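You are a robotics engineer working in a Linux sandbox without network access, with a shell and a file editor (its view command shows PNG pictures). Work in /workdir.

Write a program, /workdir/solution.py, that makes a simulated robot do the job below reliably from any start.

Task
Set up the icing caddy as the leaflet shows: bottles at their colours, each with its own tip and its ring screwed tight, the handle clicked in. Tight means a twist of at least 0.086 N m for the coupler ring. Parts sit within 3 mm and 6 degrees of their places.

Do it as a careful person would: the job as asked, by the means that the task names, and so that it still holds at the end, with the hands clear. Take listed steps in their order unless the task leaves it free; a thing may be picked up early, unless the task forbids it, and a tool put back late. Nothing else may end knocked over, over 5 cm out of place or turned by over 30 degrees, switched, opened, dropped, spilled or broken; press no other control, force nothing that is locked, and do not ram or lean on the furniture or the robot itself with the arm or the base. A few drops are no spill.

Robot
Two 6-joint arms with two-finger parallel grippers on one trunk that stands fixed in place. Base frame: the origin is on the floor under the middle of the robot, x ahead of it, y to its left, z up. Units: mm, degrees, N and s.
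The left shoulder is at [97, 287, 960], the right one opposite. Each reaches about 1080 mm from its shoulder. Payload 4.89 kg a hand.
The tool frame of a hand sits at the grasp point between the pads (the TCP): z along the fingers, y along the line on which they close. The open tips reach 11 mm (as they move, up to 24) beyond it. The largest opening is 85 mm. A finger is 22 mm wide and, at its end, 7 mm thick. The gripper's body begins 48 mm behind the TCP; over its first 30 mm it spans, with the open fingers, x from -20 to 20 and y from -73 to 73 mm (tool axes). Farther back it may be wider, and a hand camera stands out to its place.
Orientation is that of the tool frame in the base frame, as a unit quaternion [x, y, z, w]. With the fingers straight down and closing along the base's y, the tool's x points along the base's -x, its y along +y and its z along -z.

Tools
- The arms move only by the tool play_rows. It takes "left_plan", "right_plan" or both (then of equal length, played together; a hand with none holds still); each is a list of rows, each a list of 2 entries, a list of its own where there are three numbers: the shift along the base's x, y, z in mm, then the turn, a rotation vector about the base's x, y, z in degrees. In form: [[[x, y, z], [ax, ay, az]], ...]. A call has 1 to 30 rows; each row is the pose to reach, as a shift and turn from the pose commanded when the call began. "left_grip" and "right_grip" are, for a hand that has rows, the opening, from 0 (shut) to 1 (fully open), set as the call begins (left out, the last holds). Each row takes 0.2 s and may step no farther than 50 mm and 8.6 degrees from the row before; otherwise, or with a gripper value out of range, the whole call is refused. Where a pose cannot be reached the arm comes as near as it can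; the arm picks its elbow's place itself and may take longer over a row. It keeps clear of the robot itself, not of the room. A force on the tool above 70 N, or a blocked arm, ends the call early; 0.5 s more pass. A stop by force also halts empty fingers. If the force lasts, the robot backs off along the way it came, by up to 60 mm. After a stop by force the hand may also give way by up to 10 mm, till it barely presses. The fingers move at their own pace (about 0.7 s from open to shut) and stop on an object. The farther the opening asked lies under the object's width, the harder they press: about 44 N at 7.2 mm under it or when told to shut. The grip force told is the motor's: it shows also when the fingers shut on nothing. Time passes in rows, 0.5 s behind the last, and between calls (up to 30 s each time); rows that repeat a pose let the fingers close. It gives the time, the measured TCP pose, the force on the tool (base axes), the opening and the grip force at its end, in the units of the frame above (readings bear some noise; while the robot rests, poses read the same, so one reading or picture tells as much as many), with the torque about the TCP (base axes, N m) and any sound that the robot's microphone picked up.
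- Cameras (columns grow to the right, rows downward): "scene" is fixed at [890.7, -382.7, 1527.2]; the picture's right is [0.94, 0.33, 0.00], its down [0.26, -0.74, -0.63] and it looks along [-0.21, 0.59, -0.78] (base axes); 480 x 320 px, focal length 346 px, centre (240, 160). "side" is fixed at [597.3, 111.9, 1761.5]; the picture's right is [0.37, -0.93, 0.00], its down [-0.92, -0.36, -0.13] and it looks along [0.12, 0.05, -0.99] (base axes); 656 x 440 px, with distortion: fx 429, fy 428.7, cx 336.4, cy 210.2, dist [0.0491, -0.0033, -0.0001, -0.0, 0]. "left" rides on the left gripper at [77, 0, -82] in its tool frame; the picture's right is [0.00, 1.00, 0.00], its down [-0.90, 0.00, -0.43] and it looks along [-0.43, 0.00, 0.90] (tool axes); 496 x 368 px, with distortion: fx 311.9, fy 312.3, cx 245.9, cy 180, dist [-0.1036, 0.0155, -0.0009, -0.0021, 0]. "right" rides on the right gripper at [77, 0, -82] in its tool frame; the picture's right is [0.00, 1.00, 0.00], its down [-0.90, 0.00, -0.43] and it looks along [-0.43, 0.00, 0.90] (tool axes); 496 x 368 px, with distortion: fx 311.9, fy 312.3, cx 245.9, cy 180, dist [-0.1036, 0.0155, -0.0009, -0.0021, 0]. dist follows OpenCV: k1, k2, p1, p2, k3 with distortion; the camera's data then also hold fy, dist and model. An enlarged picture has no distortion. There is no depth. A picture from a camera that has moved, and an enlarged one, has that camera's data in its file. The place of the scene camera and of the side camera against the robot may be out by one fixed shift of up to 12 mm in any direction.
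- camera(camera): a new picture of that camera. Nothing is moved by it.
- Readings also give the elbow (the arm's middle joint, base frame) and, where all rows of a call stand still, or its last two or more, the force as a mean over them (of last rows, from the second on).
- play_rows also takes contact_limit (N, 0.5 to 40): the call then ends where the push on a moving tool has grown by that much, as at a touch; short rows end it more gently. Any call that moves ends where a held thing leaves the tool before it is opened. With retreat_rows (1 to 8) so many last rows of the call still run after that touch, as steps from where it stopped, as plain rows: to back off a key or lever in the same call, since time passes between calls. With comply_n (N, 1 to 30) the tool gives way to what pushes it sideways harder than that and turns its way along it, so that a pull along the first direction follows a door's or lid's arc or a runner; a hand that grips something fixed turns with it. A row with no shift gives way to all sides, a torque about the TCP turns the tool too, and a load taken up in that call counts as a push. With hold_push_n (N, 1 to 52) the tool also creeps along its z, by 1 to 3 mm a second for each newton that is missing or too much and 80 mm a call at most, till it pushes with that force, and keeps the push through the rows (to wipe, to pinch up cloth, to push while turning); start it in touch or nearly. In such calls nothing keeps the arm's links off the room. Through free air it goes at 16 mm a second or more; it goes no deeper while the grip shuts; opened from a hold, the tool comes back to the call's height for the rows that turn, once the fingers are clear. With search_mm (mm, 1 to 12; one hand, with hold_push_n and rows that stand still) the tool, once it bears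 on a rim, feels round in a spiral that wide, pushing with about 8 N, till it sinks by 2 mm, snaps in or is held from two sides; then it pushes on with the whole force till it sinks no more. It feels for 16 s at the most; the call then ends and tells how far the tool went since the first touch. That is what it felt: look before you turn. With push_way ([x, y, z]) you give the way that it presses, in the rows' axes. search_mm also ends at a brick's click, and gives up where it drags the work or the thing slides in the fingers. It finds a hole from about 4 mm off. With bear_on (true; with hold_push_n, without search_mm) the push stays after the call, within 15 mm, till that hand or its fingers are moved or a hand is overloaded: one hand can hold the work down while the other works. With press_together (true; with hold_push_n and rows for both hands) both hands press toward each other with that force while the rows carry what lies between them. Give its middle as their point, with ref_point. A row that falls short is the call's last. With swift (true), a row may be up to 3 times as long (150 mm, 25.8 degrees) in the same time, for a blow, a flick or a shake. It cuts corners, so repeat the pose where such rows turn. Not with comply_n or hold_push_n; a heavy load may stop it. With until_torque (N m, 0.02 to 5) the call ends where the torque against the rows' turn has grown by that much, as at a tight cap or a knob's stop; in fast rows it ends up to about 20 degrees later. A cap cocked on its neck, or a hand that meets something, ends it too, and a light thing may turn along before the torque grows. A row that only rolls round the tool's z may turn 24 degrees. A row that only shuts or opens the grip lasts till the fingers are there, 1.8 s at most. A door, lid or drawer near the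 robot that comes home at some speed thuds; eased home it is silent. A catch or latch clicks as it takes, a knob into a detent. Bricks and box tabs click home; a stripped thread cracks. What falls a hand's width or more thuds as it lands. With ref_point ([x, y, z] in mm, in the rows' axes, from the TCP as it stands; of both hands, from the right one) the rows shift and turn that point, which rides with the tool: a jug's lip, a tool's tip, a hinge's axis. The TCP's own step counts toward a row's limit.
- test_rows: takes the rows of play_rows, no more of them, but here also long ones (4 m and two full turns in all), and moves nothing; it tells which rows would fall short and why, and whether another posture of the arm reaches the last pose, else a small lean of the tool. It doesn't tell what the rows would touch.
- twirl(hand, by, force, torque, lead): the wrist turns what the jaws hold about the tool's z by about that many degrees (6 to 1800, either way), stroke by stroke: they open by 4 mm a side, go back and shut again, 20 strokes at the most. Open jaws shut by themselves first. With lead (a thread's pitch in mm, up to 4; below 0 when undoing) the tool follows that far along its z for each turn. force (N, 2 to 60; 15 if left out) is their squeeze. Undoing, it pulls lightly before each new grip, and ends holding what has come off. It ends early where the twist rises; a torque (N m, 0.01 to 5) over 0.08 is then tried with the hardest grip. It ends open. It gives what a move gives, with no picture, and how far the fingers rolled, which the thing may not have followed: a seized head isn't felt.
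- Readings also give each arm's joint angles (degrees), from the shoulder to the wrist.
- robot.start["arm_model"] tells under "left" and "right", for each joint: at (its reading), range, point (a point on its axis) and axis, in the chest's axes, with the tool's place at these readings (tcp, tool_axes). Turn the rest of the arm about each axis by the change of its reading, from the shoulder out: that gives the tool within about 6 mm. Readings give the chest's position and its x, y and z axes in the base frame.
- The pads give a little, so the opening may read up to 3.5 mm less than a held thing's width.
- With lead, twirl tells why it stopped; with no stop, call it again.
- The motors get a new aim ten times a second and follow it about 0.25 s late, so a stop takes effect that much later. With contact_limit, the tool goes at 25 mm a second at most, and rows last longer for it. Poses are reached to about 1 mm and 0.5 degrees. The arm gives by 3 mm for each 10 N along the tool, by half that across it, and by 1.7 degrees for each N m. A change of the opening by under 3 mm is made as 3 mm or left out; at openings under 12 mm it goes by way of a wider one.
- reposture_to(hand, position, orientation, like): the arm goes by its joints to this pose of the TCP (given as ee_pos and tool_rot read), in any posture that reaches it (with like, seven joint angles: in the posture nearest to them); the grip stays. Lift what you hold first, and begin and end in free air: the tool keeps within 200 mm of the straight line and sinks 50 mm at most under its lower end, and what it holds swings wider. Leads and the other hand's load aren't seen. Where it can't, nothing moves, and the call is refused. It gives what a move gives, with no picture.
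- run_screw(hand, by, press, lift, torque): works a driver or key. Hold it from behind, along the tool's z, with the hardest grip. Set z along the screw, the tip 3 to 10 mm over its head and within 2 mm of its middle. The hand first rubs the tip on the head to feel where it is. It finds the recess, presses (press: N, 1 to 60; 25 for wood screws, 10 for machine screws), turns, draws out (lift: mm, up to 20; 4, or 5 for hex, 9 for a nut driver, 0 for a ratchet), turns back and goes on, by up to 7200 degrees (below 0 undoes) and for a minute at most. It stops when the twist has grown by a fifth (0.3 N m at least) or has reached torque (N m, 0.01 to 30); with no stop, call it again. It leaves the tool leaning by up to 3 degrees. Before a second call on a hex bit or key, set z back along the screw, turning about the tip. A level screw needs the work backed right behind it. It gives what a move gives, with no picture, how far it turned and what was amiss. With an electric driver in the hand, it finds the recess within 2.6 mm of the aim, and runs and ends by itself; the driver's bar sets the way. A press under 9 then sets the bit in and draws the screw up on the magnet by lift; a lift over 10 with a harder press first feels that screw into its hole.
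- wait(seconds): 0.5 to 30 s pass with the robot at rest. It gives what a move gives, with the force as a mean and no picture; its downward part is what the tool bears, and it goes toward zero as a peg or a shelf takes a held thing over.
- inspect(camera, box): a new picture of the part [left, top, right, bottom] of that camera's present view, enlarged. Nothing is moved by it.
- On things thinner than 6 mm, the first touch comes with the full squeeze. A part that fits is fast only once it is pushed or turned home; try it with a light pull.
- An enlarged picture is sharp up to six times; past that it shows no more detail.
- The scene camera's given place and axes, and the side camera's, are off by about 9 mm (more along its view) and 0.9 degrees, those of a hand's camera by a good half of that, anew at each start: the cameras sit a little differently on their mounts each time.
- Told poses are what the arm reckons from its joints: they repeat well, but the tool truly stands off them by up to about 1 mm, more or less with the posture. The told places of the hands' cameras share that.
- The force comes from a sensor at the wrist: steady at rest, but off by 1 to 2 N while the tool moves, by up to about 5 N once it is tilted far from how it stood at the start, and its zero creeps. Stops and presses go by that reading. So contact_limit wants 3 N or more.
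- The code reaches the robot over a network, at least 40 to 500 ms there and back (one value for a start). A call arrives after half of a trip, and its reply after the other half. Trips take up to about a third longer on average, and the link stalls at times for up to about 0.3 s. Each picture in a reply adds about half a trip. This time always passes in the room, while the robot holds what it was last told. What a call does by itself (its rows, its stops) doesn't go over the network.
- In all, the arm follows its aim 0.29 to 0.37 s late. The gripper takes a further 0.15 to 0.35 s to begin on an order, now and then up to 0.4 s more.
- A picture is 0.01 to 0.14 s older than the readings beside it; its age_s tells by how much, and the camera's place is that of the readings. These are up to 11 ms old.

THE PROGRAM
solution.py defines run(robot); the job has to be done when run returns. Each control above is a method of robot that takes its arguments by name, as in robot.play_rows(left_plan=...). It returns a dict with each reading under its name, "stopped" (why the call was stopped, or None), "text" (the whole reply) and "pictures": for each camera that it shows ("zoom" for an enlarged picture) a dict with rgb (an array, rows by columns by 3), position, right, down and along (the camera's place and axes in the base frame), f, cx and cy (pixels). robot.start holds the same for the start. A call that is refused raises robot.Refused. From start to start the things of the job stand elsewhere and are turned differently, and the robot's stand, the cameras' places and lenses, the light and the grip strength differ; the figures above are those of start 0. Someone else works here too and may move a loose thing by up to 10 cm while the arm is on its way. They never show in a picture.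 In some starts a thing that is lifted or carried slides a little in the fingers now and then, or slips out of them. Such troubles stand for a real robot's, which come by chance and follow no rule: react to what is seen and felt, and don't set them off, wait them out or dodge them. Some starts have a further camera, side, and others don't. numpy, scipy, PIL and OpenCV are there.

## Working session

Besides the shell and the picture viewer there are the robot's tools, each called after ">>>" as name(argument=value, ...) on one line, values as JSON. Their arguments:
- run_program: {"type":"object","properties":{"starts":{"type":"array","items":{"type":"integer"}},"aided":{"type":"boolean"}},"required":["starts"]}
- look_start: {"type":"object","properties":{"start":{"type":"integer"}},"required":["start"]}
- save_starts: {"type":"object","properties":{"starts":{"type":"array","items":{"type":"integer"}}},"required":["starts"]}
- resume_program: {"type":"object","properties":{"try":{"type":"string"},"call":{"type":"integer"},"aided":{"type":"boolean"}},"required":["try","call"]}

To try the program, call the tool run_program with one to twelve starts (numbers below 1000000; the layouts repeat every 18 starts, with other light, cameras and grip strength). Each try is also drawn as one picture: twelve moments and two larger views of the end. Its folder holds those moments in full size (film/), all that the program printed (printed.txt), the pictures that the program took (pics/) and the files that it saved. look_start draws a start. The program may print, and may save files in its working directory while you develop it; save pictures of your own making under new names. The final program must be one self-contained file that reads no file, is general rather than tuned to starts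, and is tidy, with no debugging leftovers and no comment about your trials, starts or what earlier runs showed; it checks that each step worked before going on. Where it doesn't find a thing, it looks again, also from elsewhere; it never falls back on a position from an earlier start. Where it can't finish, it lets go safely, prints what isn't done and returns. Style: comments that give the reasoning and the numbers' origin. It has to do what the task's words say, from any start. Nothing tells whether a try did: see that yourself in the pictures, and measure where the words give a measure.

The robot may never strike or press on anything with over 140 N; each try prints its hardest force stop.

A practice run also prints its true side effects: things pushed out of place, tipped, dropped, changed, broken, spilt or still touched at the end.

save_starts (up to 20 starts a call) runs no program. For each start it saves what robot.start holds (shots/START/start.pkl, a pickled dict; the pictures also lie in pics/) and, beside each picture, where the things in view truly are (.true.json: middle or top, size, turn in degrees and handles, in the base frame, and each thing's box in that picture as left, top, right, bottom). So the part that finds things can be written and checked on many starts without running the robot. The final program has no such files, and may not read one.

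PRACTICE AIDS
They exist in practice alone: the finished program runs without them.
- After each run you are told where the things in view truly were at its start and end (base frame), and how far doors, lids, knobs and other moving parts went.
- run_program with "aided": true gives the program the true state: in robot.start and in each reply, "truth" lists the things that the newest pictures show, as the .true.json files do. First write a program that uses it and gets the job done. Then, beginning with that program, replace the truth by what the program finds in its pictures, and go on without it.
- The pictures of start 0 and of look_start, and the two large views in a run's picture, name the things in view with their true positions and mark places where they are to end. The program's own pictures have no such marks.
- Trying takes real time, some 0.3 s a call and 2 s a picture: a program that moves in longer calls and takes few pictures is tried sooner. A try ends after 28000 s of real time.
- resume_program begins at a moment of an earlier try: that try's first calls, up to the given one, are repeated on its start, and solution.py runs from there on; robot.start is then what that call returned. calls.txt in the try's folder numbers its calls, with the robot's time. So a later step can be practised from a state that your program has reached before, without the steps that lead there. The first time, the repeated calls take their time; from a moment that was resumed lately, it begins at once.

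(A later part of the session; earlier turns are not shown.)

```bash
cd /workdir && cat src/p4_arm.py src/p5_plan.py
```

```text
# ---------------------------------------------------------------------------------------------
# The arms
# ---------------------------------------------------------------------------------------------

class Setback(Exception):
    """A step didn't go as planned. It is tried again after a fresh look at the bench."""


# Link lengths, from the joint positions in robot.start["arm_model"].
UPPER_ARM, FOREARM, WRIST_ASIDE, WRIST_LINK, WRIST_TO_TCP = 425.0, 392.2, 134.0, 100.0, 242.0
LONGEST_SPAN = 814.5   # shoulder to wrist, with the elbow still bent by 9 degrees
SPIN_LIMIT = 168.0     # the last joint ends at 175 degrees either way
OPEN = 85.0
DOWN = turn(Y, 180)    # fingers straight down, the camera on the robot's side
PARKED = {"left": shift(480, 350, 1080) @ DOWN, "right": shift(400, -450, 1080) @ DOWN}  # off the bench


def hand_balls(opening):
    """Balls (x, y, z, radius) that fill the hand; those away from the pads include a margin."""
    y, end = opening / 2, finger_reach(opening)
    finger = np.vstack([
        lattice((-10, 0, 10), (y + 1, y + 6.5), (end - 1,), (1,)),
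        lattice((-7, 0, 7), (y + 3.75,), end - np.array([5, 13, 22, 32]), (4,)),
        lattice((0,), (y + 7.5,), end - np.array([16, 26, 36]), (6.5,)),
        lattice((-10, 10), (y + 10,), (end - 46,), (10,)),
        lattice((0,), (y + 22,), (end - 48,), (12,)),
        lattice((0,), (y / 2 + 36,), (end / 2 - 58,), (17,)),
        lattice((0,), (18, 50), (-72,), (24,))])
    body = lattice((0,), (0,), (-112, -155, -198), (45,))
    return np.vstack([finger, finger * (1, -1, 1, 1), body,
                      [(-38, 0, -103, 24), (55, 0, -118, 20), (81, 0, -101, 27)]])  # plug, camera


class Posture:
    """Where the joints are, elbow up, for each of a stack of tool poses."""

    def __init__(self, arm, tools):
        x, z = tools[:, :3, 0], tools[:, :3, 2]
        centre = tools[:, :3, 3] - WRIST_TO_TCP * z
        flat = (centre - arm.shoulder)[:, :2]
        self.pan = np.arctan2(flat[:, 1], flat[:, 0]) + arm.sign * np.arcsin(
            np.minimum(WRIST_ASIDE / np.linalg.norm(flat, axis=1), 1))
        self.out = np.c_[np.cos(self.pan), np.sin(self.pan), 0 * self.pan]
        left = np.cross(Z, self.out)
        link, aside = unit(np.cross(z, left)), arm.sign * left
        corner = centre - WRIST_LINK * link
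        wrist = corner + WRIST_ASIDE * aside
        self.span = np.linalg.norm(wrist - arm.shoulder, axis=1)
        along = np.minimum((self.span + (UPPER_ARM ** 2 - FOREARM ** 2) / self.span) / 2, UPPER_ARM)
        straight = unit(wrist - arm.shoulder)
        elbow = (arm.shoulder + along[:, None] * straight
                 + np.sqrt(UPPER_ARM ** 2 - along ** 2)[:, None] * np.cross(straight, left))
        self.spin = np.degrees(np.arctan2((np.cross(x, link) * z).sum(1), -(x * link).sum(1)))
        # With the tool nearly along the elbow's axis, the wrist would have to flip.
        self.sound = (abs(self.spin) < SPIN_LIMIT) & (abs((z * left).sum(1)) < 0.88) & (self.span > 330)
        # The joints' housings and the forearm, as balls of 55 mm radius.
        self.balls = np.stack([centre, centre + 25 * link, corner, corner - 15 * aside, wrist + 12 * aside]
                              + [wrist + share * (elbow - wrist) for share in (0.2, 0.4, 0.7, 1)], 1)


def between(a, b, step=45.0, twist=None):
    """Poses from a (left out) to b, at most `step` mm and 6 degrees apart.

    The turn is split into a tilt and a `twist` about the vertical, so what is upright at both ends
    stays upright on the way.
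    """
    if twist is None:
        twist = rotation_vector(b @ inverse(a))[2]
    tilt, way = rotation_vector(turn(Z, -twist) @ b @ inverse(a)), (b - a)[:3, 3]
    count = int(max(np.linalg.norm(way) / step, np.hypot(twist, np.linalg.norm(tilt)) / 6)) + 1
    shares = np.arange(1, count + 1)[:, None] / count
    turns = (Rotation.from_rotvec(shares * twist * Z, degrees=True)
             * Rotation.from_rotvec(shares * tilt, degrees=True)).as_matrix()
    return [frame(axes @ a[:3, :3], a[:3, 3] + share * way) for axes, share in zip(turns, shares)]


class Arm:
    def __init__(self, robot, side):
        self.robot, self.side, self.sign = robot, side, 1 if side == "left" else -1
        self.shoulder = np.add(robot.start["chest position"], robot.start["arm_model"][side]["point"][0])
        self.lens, self.eye = robot.start["pictures"][side], Eye()
        idle = PARKED["right" if side == "left" else "left"][:3, 3]
        self.other_hand = Bar(idle + 60 * Z, idle + 400 * Z, 120)
        self.load = None  # what the fingers hold, posed in the tool's frame
        self.read(robot.start)

    def read(self, reply):
        self.pose = frame(Rotation.from_quat(reply[self.side + "_tool_rot"]).as_matrix(),
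                          reply[self.side + "_ee_pos"])
        self.opening, self.squeeze = reply[self.side + "_grip_width"], reply[self.side + "_grasp_force"]
        self.text = reply["text"]
        self.force, self.torque = (np.array(reply[self.side + key]) for key in ("_wrist_force", "_wrist_torque"))
        return reply["stopped"]

    @property
    def held(self):
        return self.load.at(self.pose @ self.load.pose)

    def play(self, poses, opening=None, step=45.0, **how):
        """Takes the tool through the poses; returns why it was stopped, or None."""
        poses = [pose for a, b in zip([self.pose, *poses], poses) for pose in between(a, b, step)]
        if opening is not None:
            how[self.side + "_grip"] = float(np.clip(opening / OPEN, 0, 1))
        for first in range(0, len(poses), 28):  # 28 rows of 6 degrees stay under half a turn
            how[self.side + "_plan"] = [
                [(pose - self.pose)[:3, 3].tolist(), rotation_vector(pose @ inverse(self.pose)).tolist()]
                for pose in poses[first:first + 28]]
            stopped = self.read(self.robot.play_rows(**how))
            if stopped:
                return stopped
        return None

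    def go(self, poses, opening=None, step=45.0, within=3.0):
        """A move through free air that has to end within so many mm of its last pose."""
        goal = poses[-1]
        for _ in range(3):
            stopped = self.play([*poses, goal, goal], opening, step)  # the repeats let the arm settle
            if stopped:
                raise Setback(f"the {self.side} arm was stopped: {stopped}")
            miss = max(np.linalg.norm((goal - self.pose)[:3, 3]),
                       2 * np.linalg.norm(rotation_vector(goal @ inverse(self.pose))))
            if miss < within:
                return
            poses, opening = [], None
        if miss > 4:
            raise Setback(f"the {self.side} arm fell short of its aim")

    def feel(self, goal, newtons, step=4.0):
        """A slow move that ends at the first touch; tells whether there was one."""
        return bool(self.play([goal], step=step, contact_limit=newtons))

    def nudge(self, motion):
        """A small motion from the pose last commanded, which adds to a push that is already on."""
        row = [(motion @ self.pose - self.pose)[:3, 3].tolist(), rotation_vector(motion).tolist()]
        return self.read(self.robot.play_rows(**{self.side + "_plan": [row] * 4}))

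    def grip(self, opening):
        self.read(self.robot.play_rows(**{self.side + "_plan": [[[0, 0, 0], [0, 0, 0]]],
                                          self.side + "_grip": float(np.clip(opening / OPEN, 0, 1))}))

    def picture(self, close_on=None, margin=12.0):
        """A view from this hand: the whole one, or one enlarged round a thing."""
        if close_on is None:
            picture = self.robot.camera(camera=self.side)["pictures"][self.side]
        else:
            wide = View(self.lens, self.pose, self.opening, self.eye)
            pixels = wide.project(carry(close_on.pose, close_on.shape.bounds)).clip(0, wide.size)
            needed = np.ptp(pixels, axis=0) + 2 * margin * wide.pixels_per_mm(close_on.middle)
            size = wide.size * np.clip((needed / wide.size).max(), 1 / 6, 1)  # sharp up to six times
            low = np.clip((pixels.min(0) + pixels.max(0) - size) / 2, 0, wide.size - size)
            box = np.r_[low, low + size].astype(int).tolist()
            picture = self.robot.inspect(camera=self.side, box=box)["pictures"]["zoom"]
        # The picture's axes tell the tool's turn more finely than the rounded quaternion does.
        axes = Rotation.from_matrix(np.c_[picture["right"], picture["down"], picture["along"]]).as_matrix()
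        return View(picture, frame(axes @ NOMINAL_MOUNT[:3, :3].T, self.pose[:3, 3]), self.opening, self.eye)



# ---------------------------------------------------------------------------------------------
# Planning: ways to hold a part, and routes that touch nothing
# ---------------------------------------------------------------------------------------------

HOVER = 65.0  # the hand comes straight down from this height; there the part is in mid-picture


def looking(yaw, lean):
    """The hand turned to the left by `yaw`, its fingers leaning away from the camera by `lean`."""
    return turn(Z, yaw) @ turn(Y, -lean) @ DOWN


def aimed_at(point, yaw, lean, distance):
    """The tool's pose that shows the point 8 degrees above mid-picture, clear of the fingers."""
    sight = NOMINAL_MOUNT @ turn(X, 8) @ shift(0, 0, distance)
    return shift(point) @ looking(yaw, lean) @ shift(-sight[:3, 3])


class Grasp:
    """The tool's pose in a part's frame, the part's width there and the opening to come with."""

    def __init__(self, pose, width, opening, cost):
        self.pose, self.width, self.opening, self.cost = pose, width, opening, cost


def pinches(width, floor, openings, leans, pose=np.eye(4), cost=0):
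    """Grasps across a standing part's axis, with the pads' lowest corner `floor` mm up the part."""
    return [Grasp(pose @ shift(0, 0, floor + 11 * abs(np.sin(np.radians(lean)))) @ turn(Y, lean) @ DOWN
                  @ shift(0, 0, -finger_reach(width)), width, opening, cost + (lean / 20) ** 2 + 2 * k)
            for lean in sorted({sign * lean for lean in leans for sign in (-1, 1)})
            for k, opening in enumerate(openings)]


def lying_pinches(shape, z, width, opening, leans, skews=(0,), cost=6):
    """Grasps on a fallen part, through its axis at z and down to 1.5 mm over the bench."""
    point, grasps = carry(LYING[shape], z * Z), []
    for lean, skew, camera_side in itertools.product(leans, skews, (0, 180)):
        depth = min((point[2] - 1.5 - 11 * abs(np.sin(np.radians(lean)))) / np.cos(np.radians(lean)), 10)
        tool = (shift(point) @ turn(Z, skew) @ turn(Y, lean) @ DOWN @ turn(Z, camera_side)
                @ shift(0, 0, depth - finger_reach(width)))
        grasps.append(Grasp(inverse(LYING[shape]) @ tool, width, opening,
                            cost + (lean / 30) ** 2 + (wrap(skew, 90) / 12) ** 2))
    return grasps


def bottle_grasps():
    """By the body, above the 28 mm that go into the pocket; failing that, by the round neck."""
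    by_neck = [grasp for yaw in range(0, 90, 15)
               for grasp in pinches(25, 67, (40,), (12, 20, 30), turn(Z, yaw), cost=12)]
    return (pinches(41, 36, (60, 50), (0, 6, 12, 20, 30, 40, 50)) + by_neck
            + lying_pinches(BOTTLE, 32, 41, 58, range(-45, 46, 15)))


def ring_grasps():
    """A ring that lies upside down is turned over in two quarter turns, by way of its edge."""
    return (pinches(33.8, 2.5, (52, 42), (0, 6, 12, 20, 30, 40, 50))
            + pinches(33.8, 2.5, (48,), (0, 25, 40, 50), inverse(RING_FLIPPED))
            + lying_pinches(RING, 8.5, 33.8, 48, (-25, 0, 25)))


def tip_grasps(shape):
    """Leaning over its nose, the hand can stand a fallen tip up; by the flange, only move it."""
    return (pinches(17.5, 3, (32, 26), (0, 6, 12, 20, 30, 40, 50, 62))
            + lying_pinches(shape, 15, 17, 28, (24, 32), cost=12)
            + lying_pinches(shape, 6, 21, 30, range(-48, 13, 12))
            + lying_pinches(shape, 6, 21, 42, range(-48, 49, 12), (-30, -15, 15, 30))
            + lying_pinches(shape, TIP_HEIGHT / 2, TIP_HEIGHT, 48, (-24, -12, 0, 12, 24), (90,), cost=12))


def handle_grasps():
    """The wooden grip in the middle of the pads, the hand rolled round it and leaning along it.

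    Only with some roll and a lean of 15 degrees or more does the camera see a leg's end.
    """
    return [Grasp(shift(0, 0, GRIP_Z) @ turn(X, roll) @ turn(Y, lean) @ DOWN @ shift(0, 0, -5), 21.6, 50,
                  (roll / 20) ** 2 + (lean / 20) ** 2 + 8 * (roll == 0 or lean < 15))
            for roll in range(-40, 41, 8) for lean in (-20, -10, 0, 8, 15, 22, 30)]


# For each shape: its grasps, and the turns about its z that leave it the same.
GRASPS = {BOTTLE: (bottle_grasps(), 90), RING: (ring_grasps(), 15), HANDLE: (handle_grasps(), 180),
          **{shape: (tip_grasps(shape), 15) for shape in TIPS.values()}}
STROKE, STROKE_OPENING = 90.0, 43.0  # a ring is screwed on in quarter turns, opened by 4.5 mm a side


class Transfer:
    """One pick and place: the tool takes the thing at `tool` and leaves it in the pose `goal`."""

    def __init__(self, cost, arm, thing, grasp, tool, goal):
        self.cost, self.arm, self.thing, self.grasp, self.tool, self.goal = cost, arm, thing, grasp, tool, goal


class Room:
    """What the arms have to keep clear of."""

    def __init__(self):
        self.things = {}
        self.clutter = None
        self.level = None    # the bench's height
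        self.wall = np.inf   # nothing of the arm may go farther left than this

    def others(self, *names):
        return [thing for name, thing in self.things.items() if name not in names]

    def clearances(self, arm, tools, opening, ignore=(), load=None):
        """For each obstacle and tool pose, the gap left by arm, hand and load; the bench is first."""
        balls = hand_balls(opening)
        if load is not None:
            points = carry(load.pose, load.shape.edges(1000 * X)[0][::3])
            balls = np.vstack([balls, np.c_[points, np.zeros(len(points))]])
        centres = balls[:, :3] @ tools[:, :3, :3].transpose(0, 2, 1) + tools[:, None, :3, 3]
        links = Posture(arm, tools).balls
        centres, radii = np.hstack([centres, links]), np.r_[balls[:, 3], np.full(links.shape[1], 55.0)]
        gaps = [(centres[..., 2] - radii).min(1) - self.level, self.wall - (centres[..., 1] + radii).max(1)]
        for thing in self.others(*ignore):
            near = np.linalg.norm(centres - thing.middle, axis=-1) - radii < np.linalg.norm(thing.shape.box.half) + 25
            gap = np.full(near.shape, 25.0)
            gap[near] = thing.distance(centres[near]) - np.broadcast_to(radii, near.shape)[near]
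            gaps.append(gap.min(1))
        return np.array(gaps + [(solid.distance(centres) - radii).min(1)
                                for solid in (self.clutter, arm.other_hand)])

    def pose_costs(self, arm, tools, openings, ignore, heights):
        """What speaks against each tool pose and the way straight up from it; inf if it won't do."""
        cost = np.zeros(len(tools))
        for height in (0, max(heights)):
            posture = Posture(arm, shift(0, 0, height) @ tools)
            cost += np.where(posture.sound & (posture.span < LONGEST_SPAN), 0, np.inf)
        cost += np.exp((np.minimum(posture.span, LONGEST_SPAN) - 805) / 8) + (posture.spin / 110) ** 2
        tightest = None
        for height, opening in itertools.product(heights, openings):
            fine = np.isfinite(cost)
            if not fine.any():
                return cost
            gaps = self.clearances(arm, shift(0, 0, height) @ tools[fine], opening, ignore)
            if tightest is None:
                tightest = np.full((len(gaps), len(tools)), np.inf)
            tightest[:, fine] = np.minimum(tightest[:, fine], gaps)
            cost[tightest.min(0) < 0.3] = np.inf
        return cost + 8 * np.exp(-np.maximum(tightest[1:], 0) / 4).sum(0)

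    def holds(self, arm, thing, grasps, leaving=False):
        """For each grasp, the least cost of using it on the thing, and the tool's pose for that.

        When `leaving` the thing, the fingers open only as far as it takes to let go.
        """
        variants = np.array(headings(np.eye(4), GRASPS[thing.shape][1]))
        tools = thing.pose @ variants[None] @ np.array([grasp.pose for grasp in grasps])[:, None]
        # The hand comes from above, and closes on a level line unless the thing is the handle.
        sensible = (tools[..., 2, 2] < 0.1) & ((abs(tools[..., 2, 1]) < 0.1) | (thing.shape is HANDLE))
        costs = np.full(sensible.shape, np.inf)
        spans = [(grasp.width, release_opening(grasp) if leaving else grasp.opening) for grasp in grasps]
        for openings in set(spans):
            chosen = sensible & np.array([span == openings for span in spans])[:, None]
            if chosen.any():
                costs[chosen] = self.pose_costs(arm, tools[chosen], openings, [thing.name], (0, 15, 38, HOVER))
        best = costs.argmin(1)
        return costs.min(1), tools[np.arange(len(best)), best]

    def plans(self, arm, thing, goals):
        """The arm's best way to bring the thing in one hold to each goal pose that allows one."""
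        grasps = GRASPS[thing.shape][0]
        taking, takes = self.holds(arm, thing, grasps)
        usable = np.isfinite(taking)
        grasps, taking, takes = list(itertools.compress(grasps, usable)), taking[usable], takes[usable]
        transfers = []
        for goal in goals if grasps else []:
            putting, puts = self.holds(arm, thing.at(goal), grasps, leaving=True)
            costs = taking + putting + [grasp.cost for grasp in grasps]
            k = costs.argmin()
            if np.isfinite(costs[k]):
                transfers.append(Transfer(costs[k], arm, thing, grasps[k], takes[k],
                                          puts[k] @ inverse(grasps[k].pose)))
        return transfers

    def mid_stroke(self, arm, ring, ignore):
        """The tool's pose on the ring from which it can turn half a stroke and more either way."""
        grasps = pinches(33.8, 2.5, (STROKE_OPENING,), (0, 3, 6, 10, 14, 18, 24))
        axis = ring.pose[:3, 3]
        tools = np.array([shift(axis) @ pose for grasp in grasps for pose in headings(grasp.pose, 15)])
        costs = np.repeat([4 * grasp.cost for grasp in grasps], 24)
        for angle in np.linspace(STROKE / 2, -STROKE / 2 - 15, 6):
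            costs += self.pose_costs(arm, turn(Z, angle, axis) @ tools, (STROKE_OPENING,), ignore, (-6, HOVER)) / 6
        if np.isinf(costs.min()):
            raise Setback(f"the hand has no room to turn the {ring.name}")
        return tools[costs.argmin()]

    def tucked_in(self, arm, tools):
        """The poses, drawn in where they would overstretch the arm or bring it to the wall."""
        tools = np.array(tools)
        for _ in range(6):
            posture = Posture(arm, tools)
            tools[:, :3, 3] -= np.maximum(posture.span - LONGEST_SPAN, 0)[:, None] * posture.out
            tools[:, 1, 3] -= np.maximum(posture.balls[..., 1].max(1) + 55 - self.wall, 0)
        return tools

    def route(self, arm, goal, opening):
        """Poses to the goal: up, across and down, and no higher than is needed.

        An empty hand goes over everything that stands loose, as that may have been moved.
        """
        ends = np.array([arm.pose, goal])
        twist = safe_twist(arm, goal)
        gaps = self.clearances(arm, ends, opening, load=arm.load)
        wanted = np.minimum(gaps.min(1, keepdims=True) - 1, 24 if arm.load else 15)  # a load may sag
        wanted[1] = min(wanted[1], -1)
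        short = np.linalg.norm((goal - arm.pose)[:3, 3]) < 60
        best = (-np.inf, None)
        for height in (0, 60, 110, 160, 220, 300)[0 if short or arm.load else 2:]:
            a, b = (shift(0, 0, max(height - gap, 0)) @ end for end, gap in zip(ends, gaps[0]))
            poses = self.tucked_in(arm, between(arm.pose, a, 15) + between(a, b, 15, twist) + between(b, goal, 15))
            spare = (self.clearances(arm, poses, opening, load=arm.load) - wanted).min()
            if np.all(abs(Posture(arm, poses).spin) < SPIN_LIMIT + 5) and spare > best[0]:
                best = (spare, poses)
            if best[0] >= 0:
                break
        if best[0] < -10:
            raise Setback(f"the {arm.side} arm has no clear way")
        return thinned(best[1])

    def viewpoints(self, arm, thing, count):
        """Tool poses for close views of the thing, from directions well apart."""
        tools = np.array([aimed_at(thing.middle, yaw, lean, distance) for yaw in range(0, 360, 20)
                          for lean in (0, 15, 30) for distance in (210, 270, 340)])
        eyes = (tools @ arm.eye.mount)[:, :3, 3]
        cost = self.pose_costs(arm, tools, (OPEN,), (), (0, -15)) + np.linalg.norm(eyes - thing.middle, axis=1) / 50
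        corners = thing.middle + 0.7 * (carry(thing.pose, thing.shape.bounds) - thing.middle)
        for k in np.flatnonzero(np.isfinite(cost)):
            cost[k] += 8 * hidden(corners, eyes[k], self.others(thing.name)).mean()
        chosen = []
        while len(chosen) < count and np.isfinite(cost).any():
            k = cost.argmin()
            chosen.append(tools[k])
            cost += 8 * np.exp(-(angle_between(eyes - thing.middle, eyes[k] - thing.middle) / 28) ** 2)
        return chosen


def safe_twist(arm, goal):
    """The turn about the vertical from here to the goal that doesn't pass the last joint's stop."""
    posture = Posture(arm, np.array([arm.pose, goal]))
    twist = 2 * np.degrees(np.arctan2(*Rotation.from_matrix((goal @ inverse(arm.pose))[:3, :3]).as_quat()[2:]))
    by_joints = np.degrees(np.diff(posture.pan)[0]) - np.diff(posture.spin)[0]
    return by_joints + wrap(twist - by_joints)


def release_opening(grasp):
    return min(grasp.opening, grasp.width + 11)


def thinned(poses):
    """Only as many of the closely spaced poses as the rows' limits need."""
    kept = [poses[0]]
    for pose, following in zip(poses[1:], poses[2:]):
        if (np.linalg.norm((following - kept[-1])[:3, 3]) > 35
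                or np.linalg.norm(rotation_vector(following @ inverse(kept[-1]))) > 5.9):
            kept.append(pose)
    return kept + [poses[-1]]
```

```bash
cd /workdir && cat src/p6_bench.py
```

```text
# ---------------------------------------------------------------------------------------------
# Looking over the bench
# ---------------------------------------------------------------------------------------------

SEARCH_AREA = (550, -420), (1250, 700)  # what the arms can work on, ahead of the trunk
# Overlapping wide views of that area (x, y, z, yaw, lean), from above the hands' starting height.
STATIONS = [(700, 330, 1080, 10, 0), (850, 340, 1050, 65, 5), (820, 300, 1040, 5, 5), (800, 130, 1040, -10, 5),
            (760, -30, 1030, -20, 10), (660, -30, 1070, -10, 0), (680, 160, 1080, 0, 0)]
FURNISHINGS = ("caddy", "leaflet", "rest", "rack")
BOTTLE_NAMES, RING_NAMES = ([f"{colour} {part}" for colour in POCKET_X] for part in ("bottle", "ring"))
TIP_NAMES = ["black tip", "gold tip", "silver tip"]
# A model that lies on the real thing scores 0.35 to 0.8. At the best wrong place of a whole search
# it scores up to 0.27, and at one given place that is empty about 0.
FOUND, PRESENT = 0.3, 0.2


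class Bench(Room):
    """The room as the hands' cameras show it."""

    def __init__(self, left, right):
        super().__init__()
        self.left, self.right = left, right
        self.fitted = set()  # the parts that sit in the caddy and move with it
        self.surveys = 0
        self.ground = None   # corners of an area that is known to be bench

    def rise(self, arm):
        """Straight up to where nothing on the bench is in the way."""
        height = max(1030 - arm.pose[2, 3], 0)
        if height:
            arm.go(list(self.tucked_in(arm, between(arm.pose, shift(0, 0, height) @ arm.pose, 30))))

    def park(self, arm):
        if np.linalg.norm((PARKED[arm.side] - arm.pose)[:3, 3]) > 10:
            self.fly(arm, PARKED[arm.side])

    def fly(self, arm, goal):
        """An empty hand's move above everything, for when the bench isn't known."""
        self.rise(arm)
        arm.go(thinned(self.tucked_in(arm, between(arm.pose, goal, 15, safe_twist(arm, goal)))), OPEN)

    def wide_views(self, arm, tools):
        views = []
        for tool in tools:
            self.fly(arm, tool)
            views.append(arm.picture())
        return views

    def calibrate(self, views):
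        """Bare bench fills most of the pictures' upper half, so that half's median is its grey."""
        eye = views[0].eye
        eye.grey = np.median(np.vstack([view.rgb[20:200, 60:-60].reshape(-1, 3) for view in views]), 0)
        if calibrate_on_fingers(views) < 0.4:
            eye.mount, eye.calibrated = NOMINAL_MOUNT, False
            raise Setback("a hand's camera doesn't show its fingers clearly")

    def find_caddy(self, overview):
        """The first time, the bench's height is taken from where the views agree on the caddy."""
        (kind,), level = kinds("caddy"), self.level
        if level is None:
            level = max(range(660, 841, 12), key=lambda z: max(
                [score for score, _ in overview.candidates(kind, z)], default=0))
        found = find(kind, overview.views, overview, level, [], True)
        if not found or found[0][0] < 0.12:
            raise Setback("the caddy isn't in sight")
        return fit(found[0][1], overview.views, SWIVEL + RISE, reach=8)

    def survey(self):
        """Finds everything anew; each survey looks from somewhat other places than the last."""
        arm, angle = self.left, 2.4 * self.surveys  # the golden angle never repeats
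        aside = min(self.surveys, 1) * np.array([25 * np.cos(angle) - 15, 40 * np.sin(angle) - 20, 0])
        self.surveys += 1
        self.park(self.right)
        views = self.wide_views(arm, [shift(aside + station[:3]) @ looking(*station[3:]) for station in STATIONS])
        if not arm.eye.calibrated:
            self.calibrate(views)
        caddy = self.find_caddy(Overview(views, *SEARCH_AREA))
        views += self.wide_views(arm, [aimed_at(caddy.middle, yaw, 0, 370) for yaw in (-75, 75)])
        if self.level is None:
            caddy = calibrate_on_thing(caddy, views, views)
        self.things = {name: thing for name, thing in self.things.items()
                       if name in self.fitted or name in FURNISHINGS}
        self.move_caddy(caddy)
        if match(caddy, views, self.others("caddy")) < 0.3:
            raise Setback("the caddy isn't clearly seen")
        if self.level is None:
            self.level = caddy.pose[2, 3]
        overview = Overview(views, *SEARCH_AREA)
        for name in FURNISHINGS[1:]:
            self.find_furnishing(*kinds(name), overview)
        for name in sorted(self.fitted):
            self.check_fitted(name, views)
        self.find_parts(overview)

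    def move_caddy(self, caddy):
        for name in self.fitted:
            self.things[name] = self.things[name].at(
                caddy.pose @ inverse(self.things["caddy"].pose) @ self.things[name].pose)
        self.things["caddy"] = caddy

    def unoccupied(self, overview, *names):
        points = overview.points(self.level + 6)
        return np.all([thing.distance(points, 10) > (-1 if thing.shape is RACK else 5)
                       for thing in self.others(*names)], 0)

    def find_furnishing(self, kind, overview):
        """One that was seen before is sought near there, and taken to be there if it is hidden."""
        allowed = self.unoccupied(overview, kind.name)
        if kind.name in self.things:
            allowed &= np.linalg.norm(overview.cells - self.things[kind.name].pose[:2, 3], axis=-1) < 130
        found = find(kind, overview.views, overview, self.level, self.others(kind.name), allowed)
        if found and found[0][0] > FOUND:
            self.things[kind.name] = found[0][1]
        elif kind.name not in self.things:
            raise Setback(f"the {kind.name} isn't in sight")

    def check_fitted(self, name, views):
        """A part that isn't seen in its place, even from near by, is sought like a loose one."""
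        thing, others = self.things[name], self.others(name)
        if match(thing, views, others) < FOUND:
            views = self.close_views(self.left, thing, 3)
            thing = fit(thing, views, SLIDE + RISE, others)
            if match(thing, views, others) > PRESENT:
                self.things[name] = thing
            else:
                self.fitted.remove(name)
                del self.things[name]

    def find_parts(self, overview):
        """Large things first, since they hide the small ones and explain away their own edges."""
        views = overview.views
        for name in [name for name in BOTTLE_NAMES + RING_NAMES if name not in self.fitted]:
            found = find(kinds(name)[0], views, overview, self.level, self.others(), self.unoccupied(overview))
            if found and found[0][0] > FOUND:
                self.things[name] = found[0][1]
        if "handle" not in self.fitted:
            self.find_handle(views)
        if self.ground is None:
            self.ground = np.vstack([carry(thing.pose, thing.shape.bounds)[:, :2] for thing in self.others("leaflet")])
            # The handle's rest stands at the bench's left end; beyond that, a shelf is in the way.
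            self.wall = self.things["rest"].middle[1] + 95
        self.clutter = Clutter(overview.without(self.others()), self.level)
        for name in [name for name in RING_NAMES + TIP_NAMES if name not in self.fitted]:
            self.find_small(name, overview)

    def find_handle(self, views):
        handle = Thing("handle", HANDLE, self.things["rest"].pose @ shift(0, 0, REST_FLOOR))
        handle = fit(handle, views, SWIVEL, self.others())
        if match(handle, views, self.others()) > 0.3:
            self.things["handle"] = handle

    def beyond_ground(self, overview):
        """For each cell, how far it lies outside the area that is known to be bench."""
        inside = np.zeros(overview.cells.shape[:2], np.uint8)
        corners = ((self.ground - overview.low) / overview.CELL).astype(np.int32)
        cv2.fillConvexPoly(inside, cv2.convexHull(corners[:, ::-1].copy()), 1)
        return (ndimage.distance_transform_edt(1 - inside) - ndimage.distance_transform_edt(inside)) * overview.CELL

    def find_small(self, name, overview):
        """A ring or tip is too small in the wide views to be sure of, so likely ones get a closer look."""
        self.things.pop(name, None)
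        others, views = self.others(), overview.views
        overview = overview.without(others)
        allowed = (self.unoccupied(overview) & (self.beyond_ground(overview) < 200)
                   & (self.clutter.inside < -12) & (overview.cells[..., 1] < self.wall))
        found = [entry for kind in kinds(name) for entry in find(kind, views, overview, self.level, others, allowed, 4)]
        for _, thing in apart(found)[:5]:
            self.things[name] = thing
            close, base = self.close_views(self.left, thing, 2, margin=22), np.r_[thing.middle[:2], self.level]
            levels = (0, RACK_TOP) if self.things["rack"].distance(base[None])[0] < 12 else (0,)
            fits = []
            for kind in kinds(name):
                poses = [shift(base + level * Z) @ stance for level in levels for stance in kind.stances]
                edges, thing = settle(kind, poses, close, others, span=14, tries=6)
                fits.append((edges * np.sqrt(colour_agreement(kind, thing, close, others, ("busy", "calm"))), thing))
            score, self.things[name] = apart(fits)[0]
            if score > FOUND:
                return
            del self.things[name]

    def travel(self, arm, goal, opening=None, within=3.0):
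        self.park(self.right if arm is self.left else self.left)
        arm.go(self.route(arm, goal, arm.opening if opening is None else opening), opening, within=within)

    def close_views(self, arm, thing, count, margin=12.0):
        views = []
        for tool in self.viewpoints(arm, thing, count):
            self.travel(arm, tool, OPEN)
            views.append(arm.picture(thing, margin))
        return views

    def hiding(self, arm, name):
        """All that may hide the named thing from the arm's camera."""
        return self.others(name) + ([arm.held] if arm.load else [])

    def refit(self, arm, name, ways=SWIVEL):
        """The named thing as an enlarged picture from here shows it, if it is still about there."""
        thing, others = self.things[name], self.hiding(arm, name)
        view = arm.picture(thing)
        offsets = lattice(*[np.arange(-6, 6.1, 1.5)] * 2, (0,))
        offset = offsets[np.argmax(matches(thing, [view], others, offsets, slack=0.9) - 0.004 * np.hypot(*offsets.T[:2]))]
        thing = fit(thing.at(shift(offset) @ thing.pose), [view], ways, others,
                    reach=2 + 0.02 * thing.shape.box.half.max())
        if match(thing, [view], others) < PRESENT:
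            raise Setback(f"the {name} isn't where it was")
        if name == "caddy":
            self.move_caddy(thing)
        self.things[name] = thing
        return thing

    def free_spots(self, count):
        """Places on the bench with the most room round them, preferring those near the robot."""
        overview = Overview([], *SEARCH_AREA)
        points = overview.points(self.level + 10)
        room = np.min([thing.distance(points, 0) for thing in self.others()] + [self.clutter.distance(points)], 0)
        score = np.where(self.beyond_ground(overview) < -10, np.minimum(room, 90) - 0.05 * np.hypot(*overview.cells.T).T, -np.inf)
        spots = []
        for _ in range(count):
            spot = overview.cells[np.unravel_index(score.argmax(), score.shape)]
            spots.append(np.r_[spot, self.level])
            score[np.linalg.norm(overview.cells - spot, axis=-1) < 70] = -np.inf
        return spots
```

```bash
cd /workdir && cat src/p7_job.py
```

```text
# ---------------------------------------------------------------------------------------------
# The job
# ---------------------------------------------------------------------------------------------

COLOURS = ("blue", "pink", "green")  # the outer pockets first, while there is room between them
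# The leaflet's steps in order. Each names its parts, what they go on and where on that.
STEPS = [{f"{colour} bottle": ("caddy", shift(POCKET_X[colour], 0, POCKET_FLOOR)) for colour in COLOURS},
         {f"{TIP_OF[colour]} tip": (f"{colour} bottle", shift(0, 0, NECK_TOP)) for colour in COLOURS},
         {f"{colour} ring": (f"{colour} bottle", shift(0, 0, RING_STARTS)) for colour in COLOURS},
         {"handle": ("caddy", shift(0, 0, CADDY_TOP - LEG_DEPTH))}]
SEATS = {name: seat for step in STEPS for name, seat in step.items()}
# How each shape goes in: from how high (mm), with what touch (N), and how high it may stay (mm).
# A ring near its thread may have caught it, and would take the bottle along if it were lifted again.
ENTRIES = {BOTTLE: (33, 8, 6), RING: (46, 4, 10), HANDLE: (26, 6, 8),
           **{shape: (15, 4, 3) for shape in TIPS.values()}}
TIGHT = 0.16  # N m: about twice what the task asks, and half of what turns the loose caddy
MOST_SETBACKS, MOST_DETOURS = 14, 8


def tip_of(bottle):
    return TIP_OF[bottle.split()[0]] + " tip"


class Job:
    def __init__(self, robot):
        self.left, self.right = Arm(robot, "left"), Arm(robot, "right")
        self.bench = Bench(self.left, self.right)
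        self.tight = set()  # the rings that are screwed down
        self.detours = 0
        self.transfer = None  # the pick and place that is under way

    # Taking and putting

    def take(self, transfer):
        arm, bench, grasp, name = transfer.arm, self.bench, transfer.grasp, transfer.thing.name
        bench.travel(arm, shift(0, 0, HOVER) @ transfer.tool, grasp.opening)
        thing = bench.refit(arm, name)
        tool = thing.pose @ inverse(transfer.thing.pose) @ transfer.tool
        self.come_down(arm, tool, name)
        self.close_on(arm, thing, grasp.width)
        # Closing centres and squares the thing between the pads.
        short = (inverse(arm.pose) @ tool)[:3, 3] * (1, 0, 1)
        arm.load, self.transfer = thing.at(shift(short) @ inverse(grasp.pose)), transfer
        transfer.origin = arm.held.pose
        del bench.things[name]
        arm.go([shift(0, 0, HOVER) @ arm.pose], step=12)
        self.check_hold(arm)

    def come_down(self, arm, tool, name):
        arm.go([shift(0, 0, HOVER - 10) @ tool], within=0.8)
        if not arm.feel(tool, 5):
            arm.go([tool], within=0.6)
        elif arm.pose[2, 3] < tool[2, 3] + 2.5:
            arm.go([shift(0, 0, 1.5) @ arm.pose])  # off the bench again
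        else:
            raise Setback(f"the fingers met something on their way to the {name}")

    def close_on(self, arm, thing, width):
        """5 mm under the width gives some 25 N; the handle, pushed by friction alone, gets all."""
        arm.grip(0 if thing.shape is HANDLE else width - 5.5)
        if not -4 < arm.opening - width < 2.5 or arm.squeeze < 5:
            raise Setback(f"the fingers didn't close on the {thing.name}")

    def check_hold(self, arm):
        if arm.squeeze < 5 or arm.opening < 5:
            raise Setback(f"the {arm.load.name} slipped out of the fingers")

    def measure_load(self, arm):
        """Looks how the load lies in the fingers now.

        Between flat pads a thing can only slide along them and swing about their line, and the
        handle can roll. A single picture tells little along its line of sight, so for the small
        parts each further freedom is believed only if it makes the outline fit clearly better.
        """
        self.check_hold(arm)
        held, (x, y, z) = arm.held, arm.pose[:3, :3].T
        views, down = [arm.picture(held, margin=15)], unit(y * y[2] - Z)
        sags = np.arange(-12, 18.1)
        sag = sags[np.argmax(matches(held, views, (), sags[:, None] * down, slack=0.6) - 0.003 * abs(sags))]
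        sagged = held.at(shift(sag * down) @ held.pose)
        if held.shape is HANDLE:
            swung = fit(sagged, views, [(False, x), (False, z), (True, y)])
            along, grip = swung.pose[:3, 0], carry(swung.pose, GRIP_Z * Z)
            options = [(0, swung.at(turn(along, roll, grip) @ swung.pose)) for roll in np.arange(-4, 4.1, 0.25)]
        else:
            sagged = fit(sagged, views, [(False, down)], reach=1.5)
            across = np.cross(y, unit(held.middle - views[0].pose[:3, 3]))
            options = [(0, held), (0.04, sagged), (0.14, fit(sagged, views, [(False, across), (True, y)]))]
        _, held = max(options, key=lambda option: match(option[1], views) - option[0])
        arm.load = held.at(inverse(arm.pose) @ held.pose)

    def aim(self, arm, goal, base):
        """The goal and the load's pose in the hand, both brought up to date from just above it."""
        bench = self.bench
        bench.travel(arm, shift(0, 0, HOVER) @ goal @ inverse(arm.load.pose))
        self.measure_load(arm)
        if base is None:
            return goal
        before = bench.things[base].pose
        if base != "rest":
            bench.refit(arm, "caddy", SWIVEL + RISE)
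        if base != "caddy":
            bench.refit(arm, base)
        if arm.load.shape is RING:  # once the ring is on, a missing tip can't be added
            bench.refit(arm, tip_of(base))
        return bench.things[base].pose @ inverse(before) @ goal

    def lower(self, arm, goal, entry, newtons):
        """Lowers the load, finely aimed from `entry` mm up, till it bears; returns how high it stayed."""
        tool = goal @ inverse(arm.load.pose)
        arm.go([shift(0, 0, HOVER - 10) @ tool], step=20)
        self.transfer.weight = arm.force[2]
        if not arm.feel(shift(0, 0, entry) @ tool, 8):
            arm.go([shift(0, 0, entry) @ tool], within=0.4)
            arm.feel(shift(0, 0, -6) @ tool, newtons, step=1.5)
        self.check_hold(arm)
        return arm.pose[2, 3] - tool[2, 3]

    def insert(self, arm, goal, base, entry, newtons, slack):
        """Lowers the load into its place. After each miss it looks again, then also tries aside."""
        aside = 3.5 if arm.load.shape is HANDLE else 1.5
        for offset in aside * np.array([0 * X, 0 * X, X, -X, Y, -Y]):
            goal = self.aim(arm, goal, base)
            if self.lower(arm, shift(offset) @ goal, entry, newtons) < slack:
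                return goal
            self.measure_load(arm)  # a load that has sagged on the way down bears early, too
            if arm.held.pose[2, 3] - goal[2, 3] < slack:
                return goal
            arm.go([shift(0, 0, 20) @ arm.pose], step=8)
        raise Setback(f"the {arm.load.name} didn't go into its place")

    def release(self, arm, pose):
        thing, arm.load = arm.load.at(pose), None
        self.bench.things[thing.name] = thing
        arm.grip(release_opening(self.transfer.grasp))
        arm.go([shift(0, 0, HOVER) @ arm.pose], step=12)

    def set_down(self, arm, goal):
        if arm.load.shape is HANDLE:
            goal = self.insert(arm, goal, "rest", 36, 6, 5)
        else:
            self.lower(arm, self.aim(arm, goal, None), 20, 4)
        self.release(arm, goal)

    def seat(self, arm, goal):
        name, shape = arm.load.name, arm.load.shape
        goal = self.insert(arm, goal, SEATS[name][0], *ENTRIES[shape])
        if shape is HANDLE:
            self.click_in(arm)
        self.bench.fitted.add(name)
        self.release(arm, goal)
        self.bench.refit(arm, "caddy")
        self.bench.refit(arm, name)

    def click_in(self, arm):
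        """Pushes the handle home, tries it with a light pull and leaves it without strain."""
        unloaded = self.transfer.weight
        for _ in range(2):
            for _ in range(20):  # the arm gives by 0.3 to 0.6 mm a newton, so a step adds 4 to 8 N
                if arm.nudge(shift(0, 0, -2.5)) or "heard" in arm.text or arm.force[2] - unloaded > 55:
                    break
            depth = arm.pose[2, 3]
            # 4 N lift a loose handle, but not the caddy with its bottles (10 N).
            while arm.force[2] - unloaded > -4 and arm.pose[2, 3] < depth + 8:
                arm.nudge(shift(0, 0, np.clip(0.25 * (arm.force[2] - unloaded + 5), 0.8, 5)))
            if arm.force[2] - unloaded <= -4:
                arm.nudge(shift(0, 0, -2))
                return
        raise Setback("the handle didn't click in")

    # Screwing a ring on

    def screw(self, name):
        """Turns the ring down its thread, stroke by stroke, until it is tight."""
        arm, bench, bottle = self.left, self.bench, SEATS[name][0]
        before = bench.things[name]
        tool = bench.mid_stroke(arm, before, [name, bottle, tip_of(bottle)])
        bench.travel(arm, shift(0, 0, HOVER) @ tool, STROKE_OPENING)
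        bench.refit(arm, "caddy", SWIVEL + RISE)
        ring = bench.refit(arm, name)
        tool, axis = shift(ring.middle - before.middle) @ tool, ring.pose[:3, 3]
        self.come_down(arm, tool, name)
        for stroke in range(11):  # the thread is two turns long, which is eight strokes
            arm.go(self.arc(arm, tool, axis, STROKE / 2, 5.5), within=0.6)
            self.close_on(arm, ring, 33.8)
            idle, start = arm.torque[2], arm.pose
            # The stop takes 0.35 s to act, so the rows get short before the ring can be home.
            stopped = arm.play(self.arc(arm, tool, axis, -STROKE / 2, 5 if stroke < 7 else 2, THREAD_PITCH),
                               until_torque=0.06)
            tight = stopped and self.tighten(arm, axis, idle)
            sunk = shift(0, 0, THREAD_PITCH * rotation_vector(arm.pose @ inverse(start))[2] / 360)
            tool, bench.things[name] = sunk @ tool, ring.at(sunk @ bench.things[name].pose)
            _log('  stroke', stroke, rotation_vector(arm.pose @ inverse(start))[2].round(1), 'F', arm.force, 'T', idle, arm.torque[2], 'g', arm.squeeze)
            arm.grip(STROKE_OPENING)
            if tight:
                break
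        arm.go(self.arc(arm, tool, axis, 0, 5.5))
        arm.go([shift(0, 0, HOVER) @ arm.pose], step=12)
        home = bench.refit(arm, bottle).pose @ shift(0, 0, RING_HOME)
        bench.things[name] = ring.at(shift(0, 0, bench.things[name].pose[2, 3] - home[2, 3]) @ home)
        high = bench.refit(arm, name, RISE).pose[2, 3] - home[2, 3]
        _log('  ring high', round(high, 1))
        if not tight or high > 3:
            raise Setback(f"the {name} didn't screw down")
        self.tight.add(name)

    def arc(self, arm, tool, axis, to, step, lead=0.0):
        """Poses round the upright axis, from the arm's present turn against `tool` to another."""
        now = rotation_vector(arm.pose @ inverse(tool))[2]
        return [shift(0, 0, lead * (angle - now) / 360) @ turn(Z, angle, axis) @ tool
                for angle in np.linspace(now, to, int(abs(to - now) / step) + 2)[1:]]

    def tighten(self, arm, axis, idle):
        """Goes on degree by degree till the standing twist is enough, then eases off."""
        for _ in range(15):
            _log('     twist', round(arm.torque[2] - idle, 3), 'at', round(heading(arm.pose[:3, 0]), 1), arm.force)
            if arm.torque[2] - idle >= TIGHT:
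                break
            arm.nudge(turn(Z, -1.5, axis))
        twist = arm.torque[2] - idle
        for _ in range(4):
            arm.nudge(turn(Z, 1, axis))
            _log('     back', round(arm.torque[2] - idle, 3), 'at', round(heading(arm.pose[:3, 0]), 1))
        return twist > 0.7 * TIGHT

    # Choosing how

    def detours_for(self, thing, goal):
        """First legs to a free spot, each at the cost of the whole way from there to the goal."""
        bench = self.bench
        stances = headings(np.eye(4), 30, 90 if thing.shape is BOTTLE else 1)
        if thing.tilt > 30:
            stances += headings(LYING[thing.shape], 45)
        stops = [shift(spot) @ stance for spot in bench.free_spots(3) for stance in stances]
        transfers = [transfer for arm in (self.left, self.right) for transfer in bench.plans(arm, thing, stops)]
        for transfer in transfers:
            onward = bench.plans(self.left, thing.at(transfer.goal), [goal])
            transfer.cost += 10 + 5 * (transfer.arm is self.right) + (onward[0].cost if onward else 200)
        return transfers

    def bring(self, names):
        """Brings one of the parts to its place, or nearer to it."""
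        bench = self.bench
        goals = {name: bench.things[SEATS[name][0]].pose @ SEATS[name][1] for name in names if name in bench.things}
        if not goals:
            raise Setback(f"the {names[0]} isn't in sight")
        direct = []
        for name, goal in goals.items():
            direct += bench.plans(self.left, bench.things[name], [goal])
            if direct and direct[-1].cost < 25:
                break
        options = list(direct)
        if min([transfer.cost for transfer in direct], default=np.inf) > 35 and self.detours < MOST_DETOURS:
            for name, goal in goals.items():
                options += self.detours_for(bench.things[name], goal) if name != "handle" else []
        if not options:
            raise Setback(f"no hand can get at the {name}")
        transfer = min(options, key=lambda transfer: transfer.cost)
        if not transfer.arm.eye.calibrated:
            bench.park(self.left)
            bench.calibrate(bench.wide_views(transfer.arm, [
                shift(x, -100, 1060) @ looking(yaw, 0) for x, yaw in ((650, 0), (720, 25), (790, 10), (700, 50), (640, 35))]))
        self.take(transfer)
        if transfer in direct:
            self.seat(transfer.arm, transfer.goal)
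        else:
            self.detours += 1
            self.set_down(transfer.arm, transfer.goal)
            bench.survey()

    def left_to_do(self, names):
        return [name for name in names
                if name not in self.bench.fitted or name in RING_NAMES and name not in self.tight]

    def work(self):
        """Always goes on with the leaflet's first step that isn't complete."""
        self.bench.survey()
        while names := next(filter(None, map(self.left_to_do, STEPS)), None):
            placed = [name for name in names if name in self.bench.fitted]
            if placed:
                self.screw(placed[0])
            else:
                self.bring(names)

    def let_go(self, arm):
        """What the hand still holds goes back to where it was taken from; then the hand rises."""
        if arm.load is not None:
            with contextlib.suppress(Setback, arm.robot.Refused):
                self.check_hold(arm)
                self.set_down(arm, self.transfer.origin)
            arm.load = None
        if arm.squeeze > 3 or arm.opening < 10:
            arm.grip(arm.opening + 10)
        with contextlib.suppress(Setback, arm.robot.Refused):
            self.bench.rise(arm)


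def run(robot):
    job = Job(robot)
    for _ in range(MOST_SETBACKS):
        try:
            job.work()
            break
        except (Setback, robot.Refused) as setback:
            print(f"Setback: {setback}.")
            job.let_go(job.left)
            job.let_go(job.right)
    for arm in (job.left, job.right):
        with contextlib.suppress(Setback, robot.Refused):
            job.bench.park(arm)
    left_over = job.left_to_do(SEATS)
    print("Not done: " + ", ".join(left_over) + "." if left_over else "The caddy is set up.")
```

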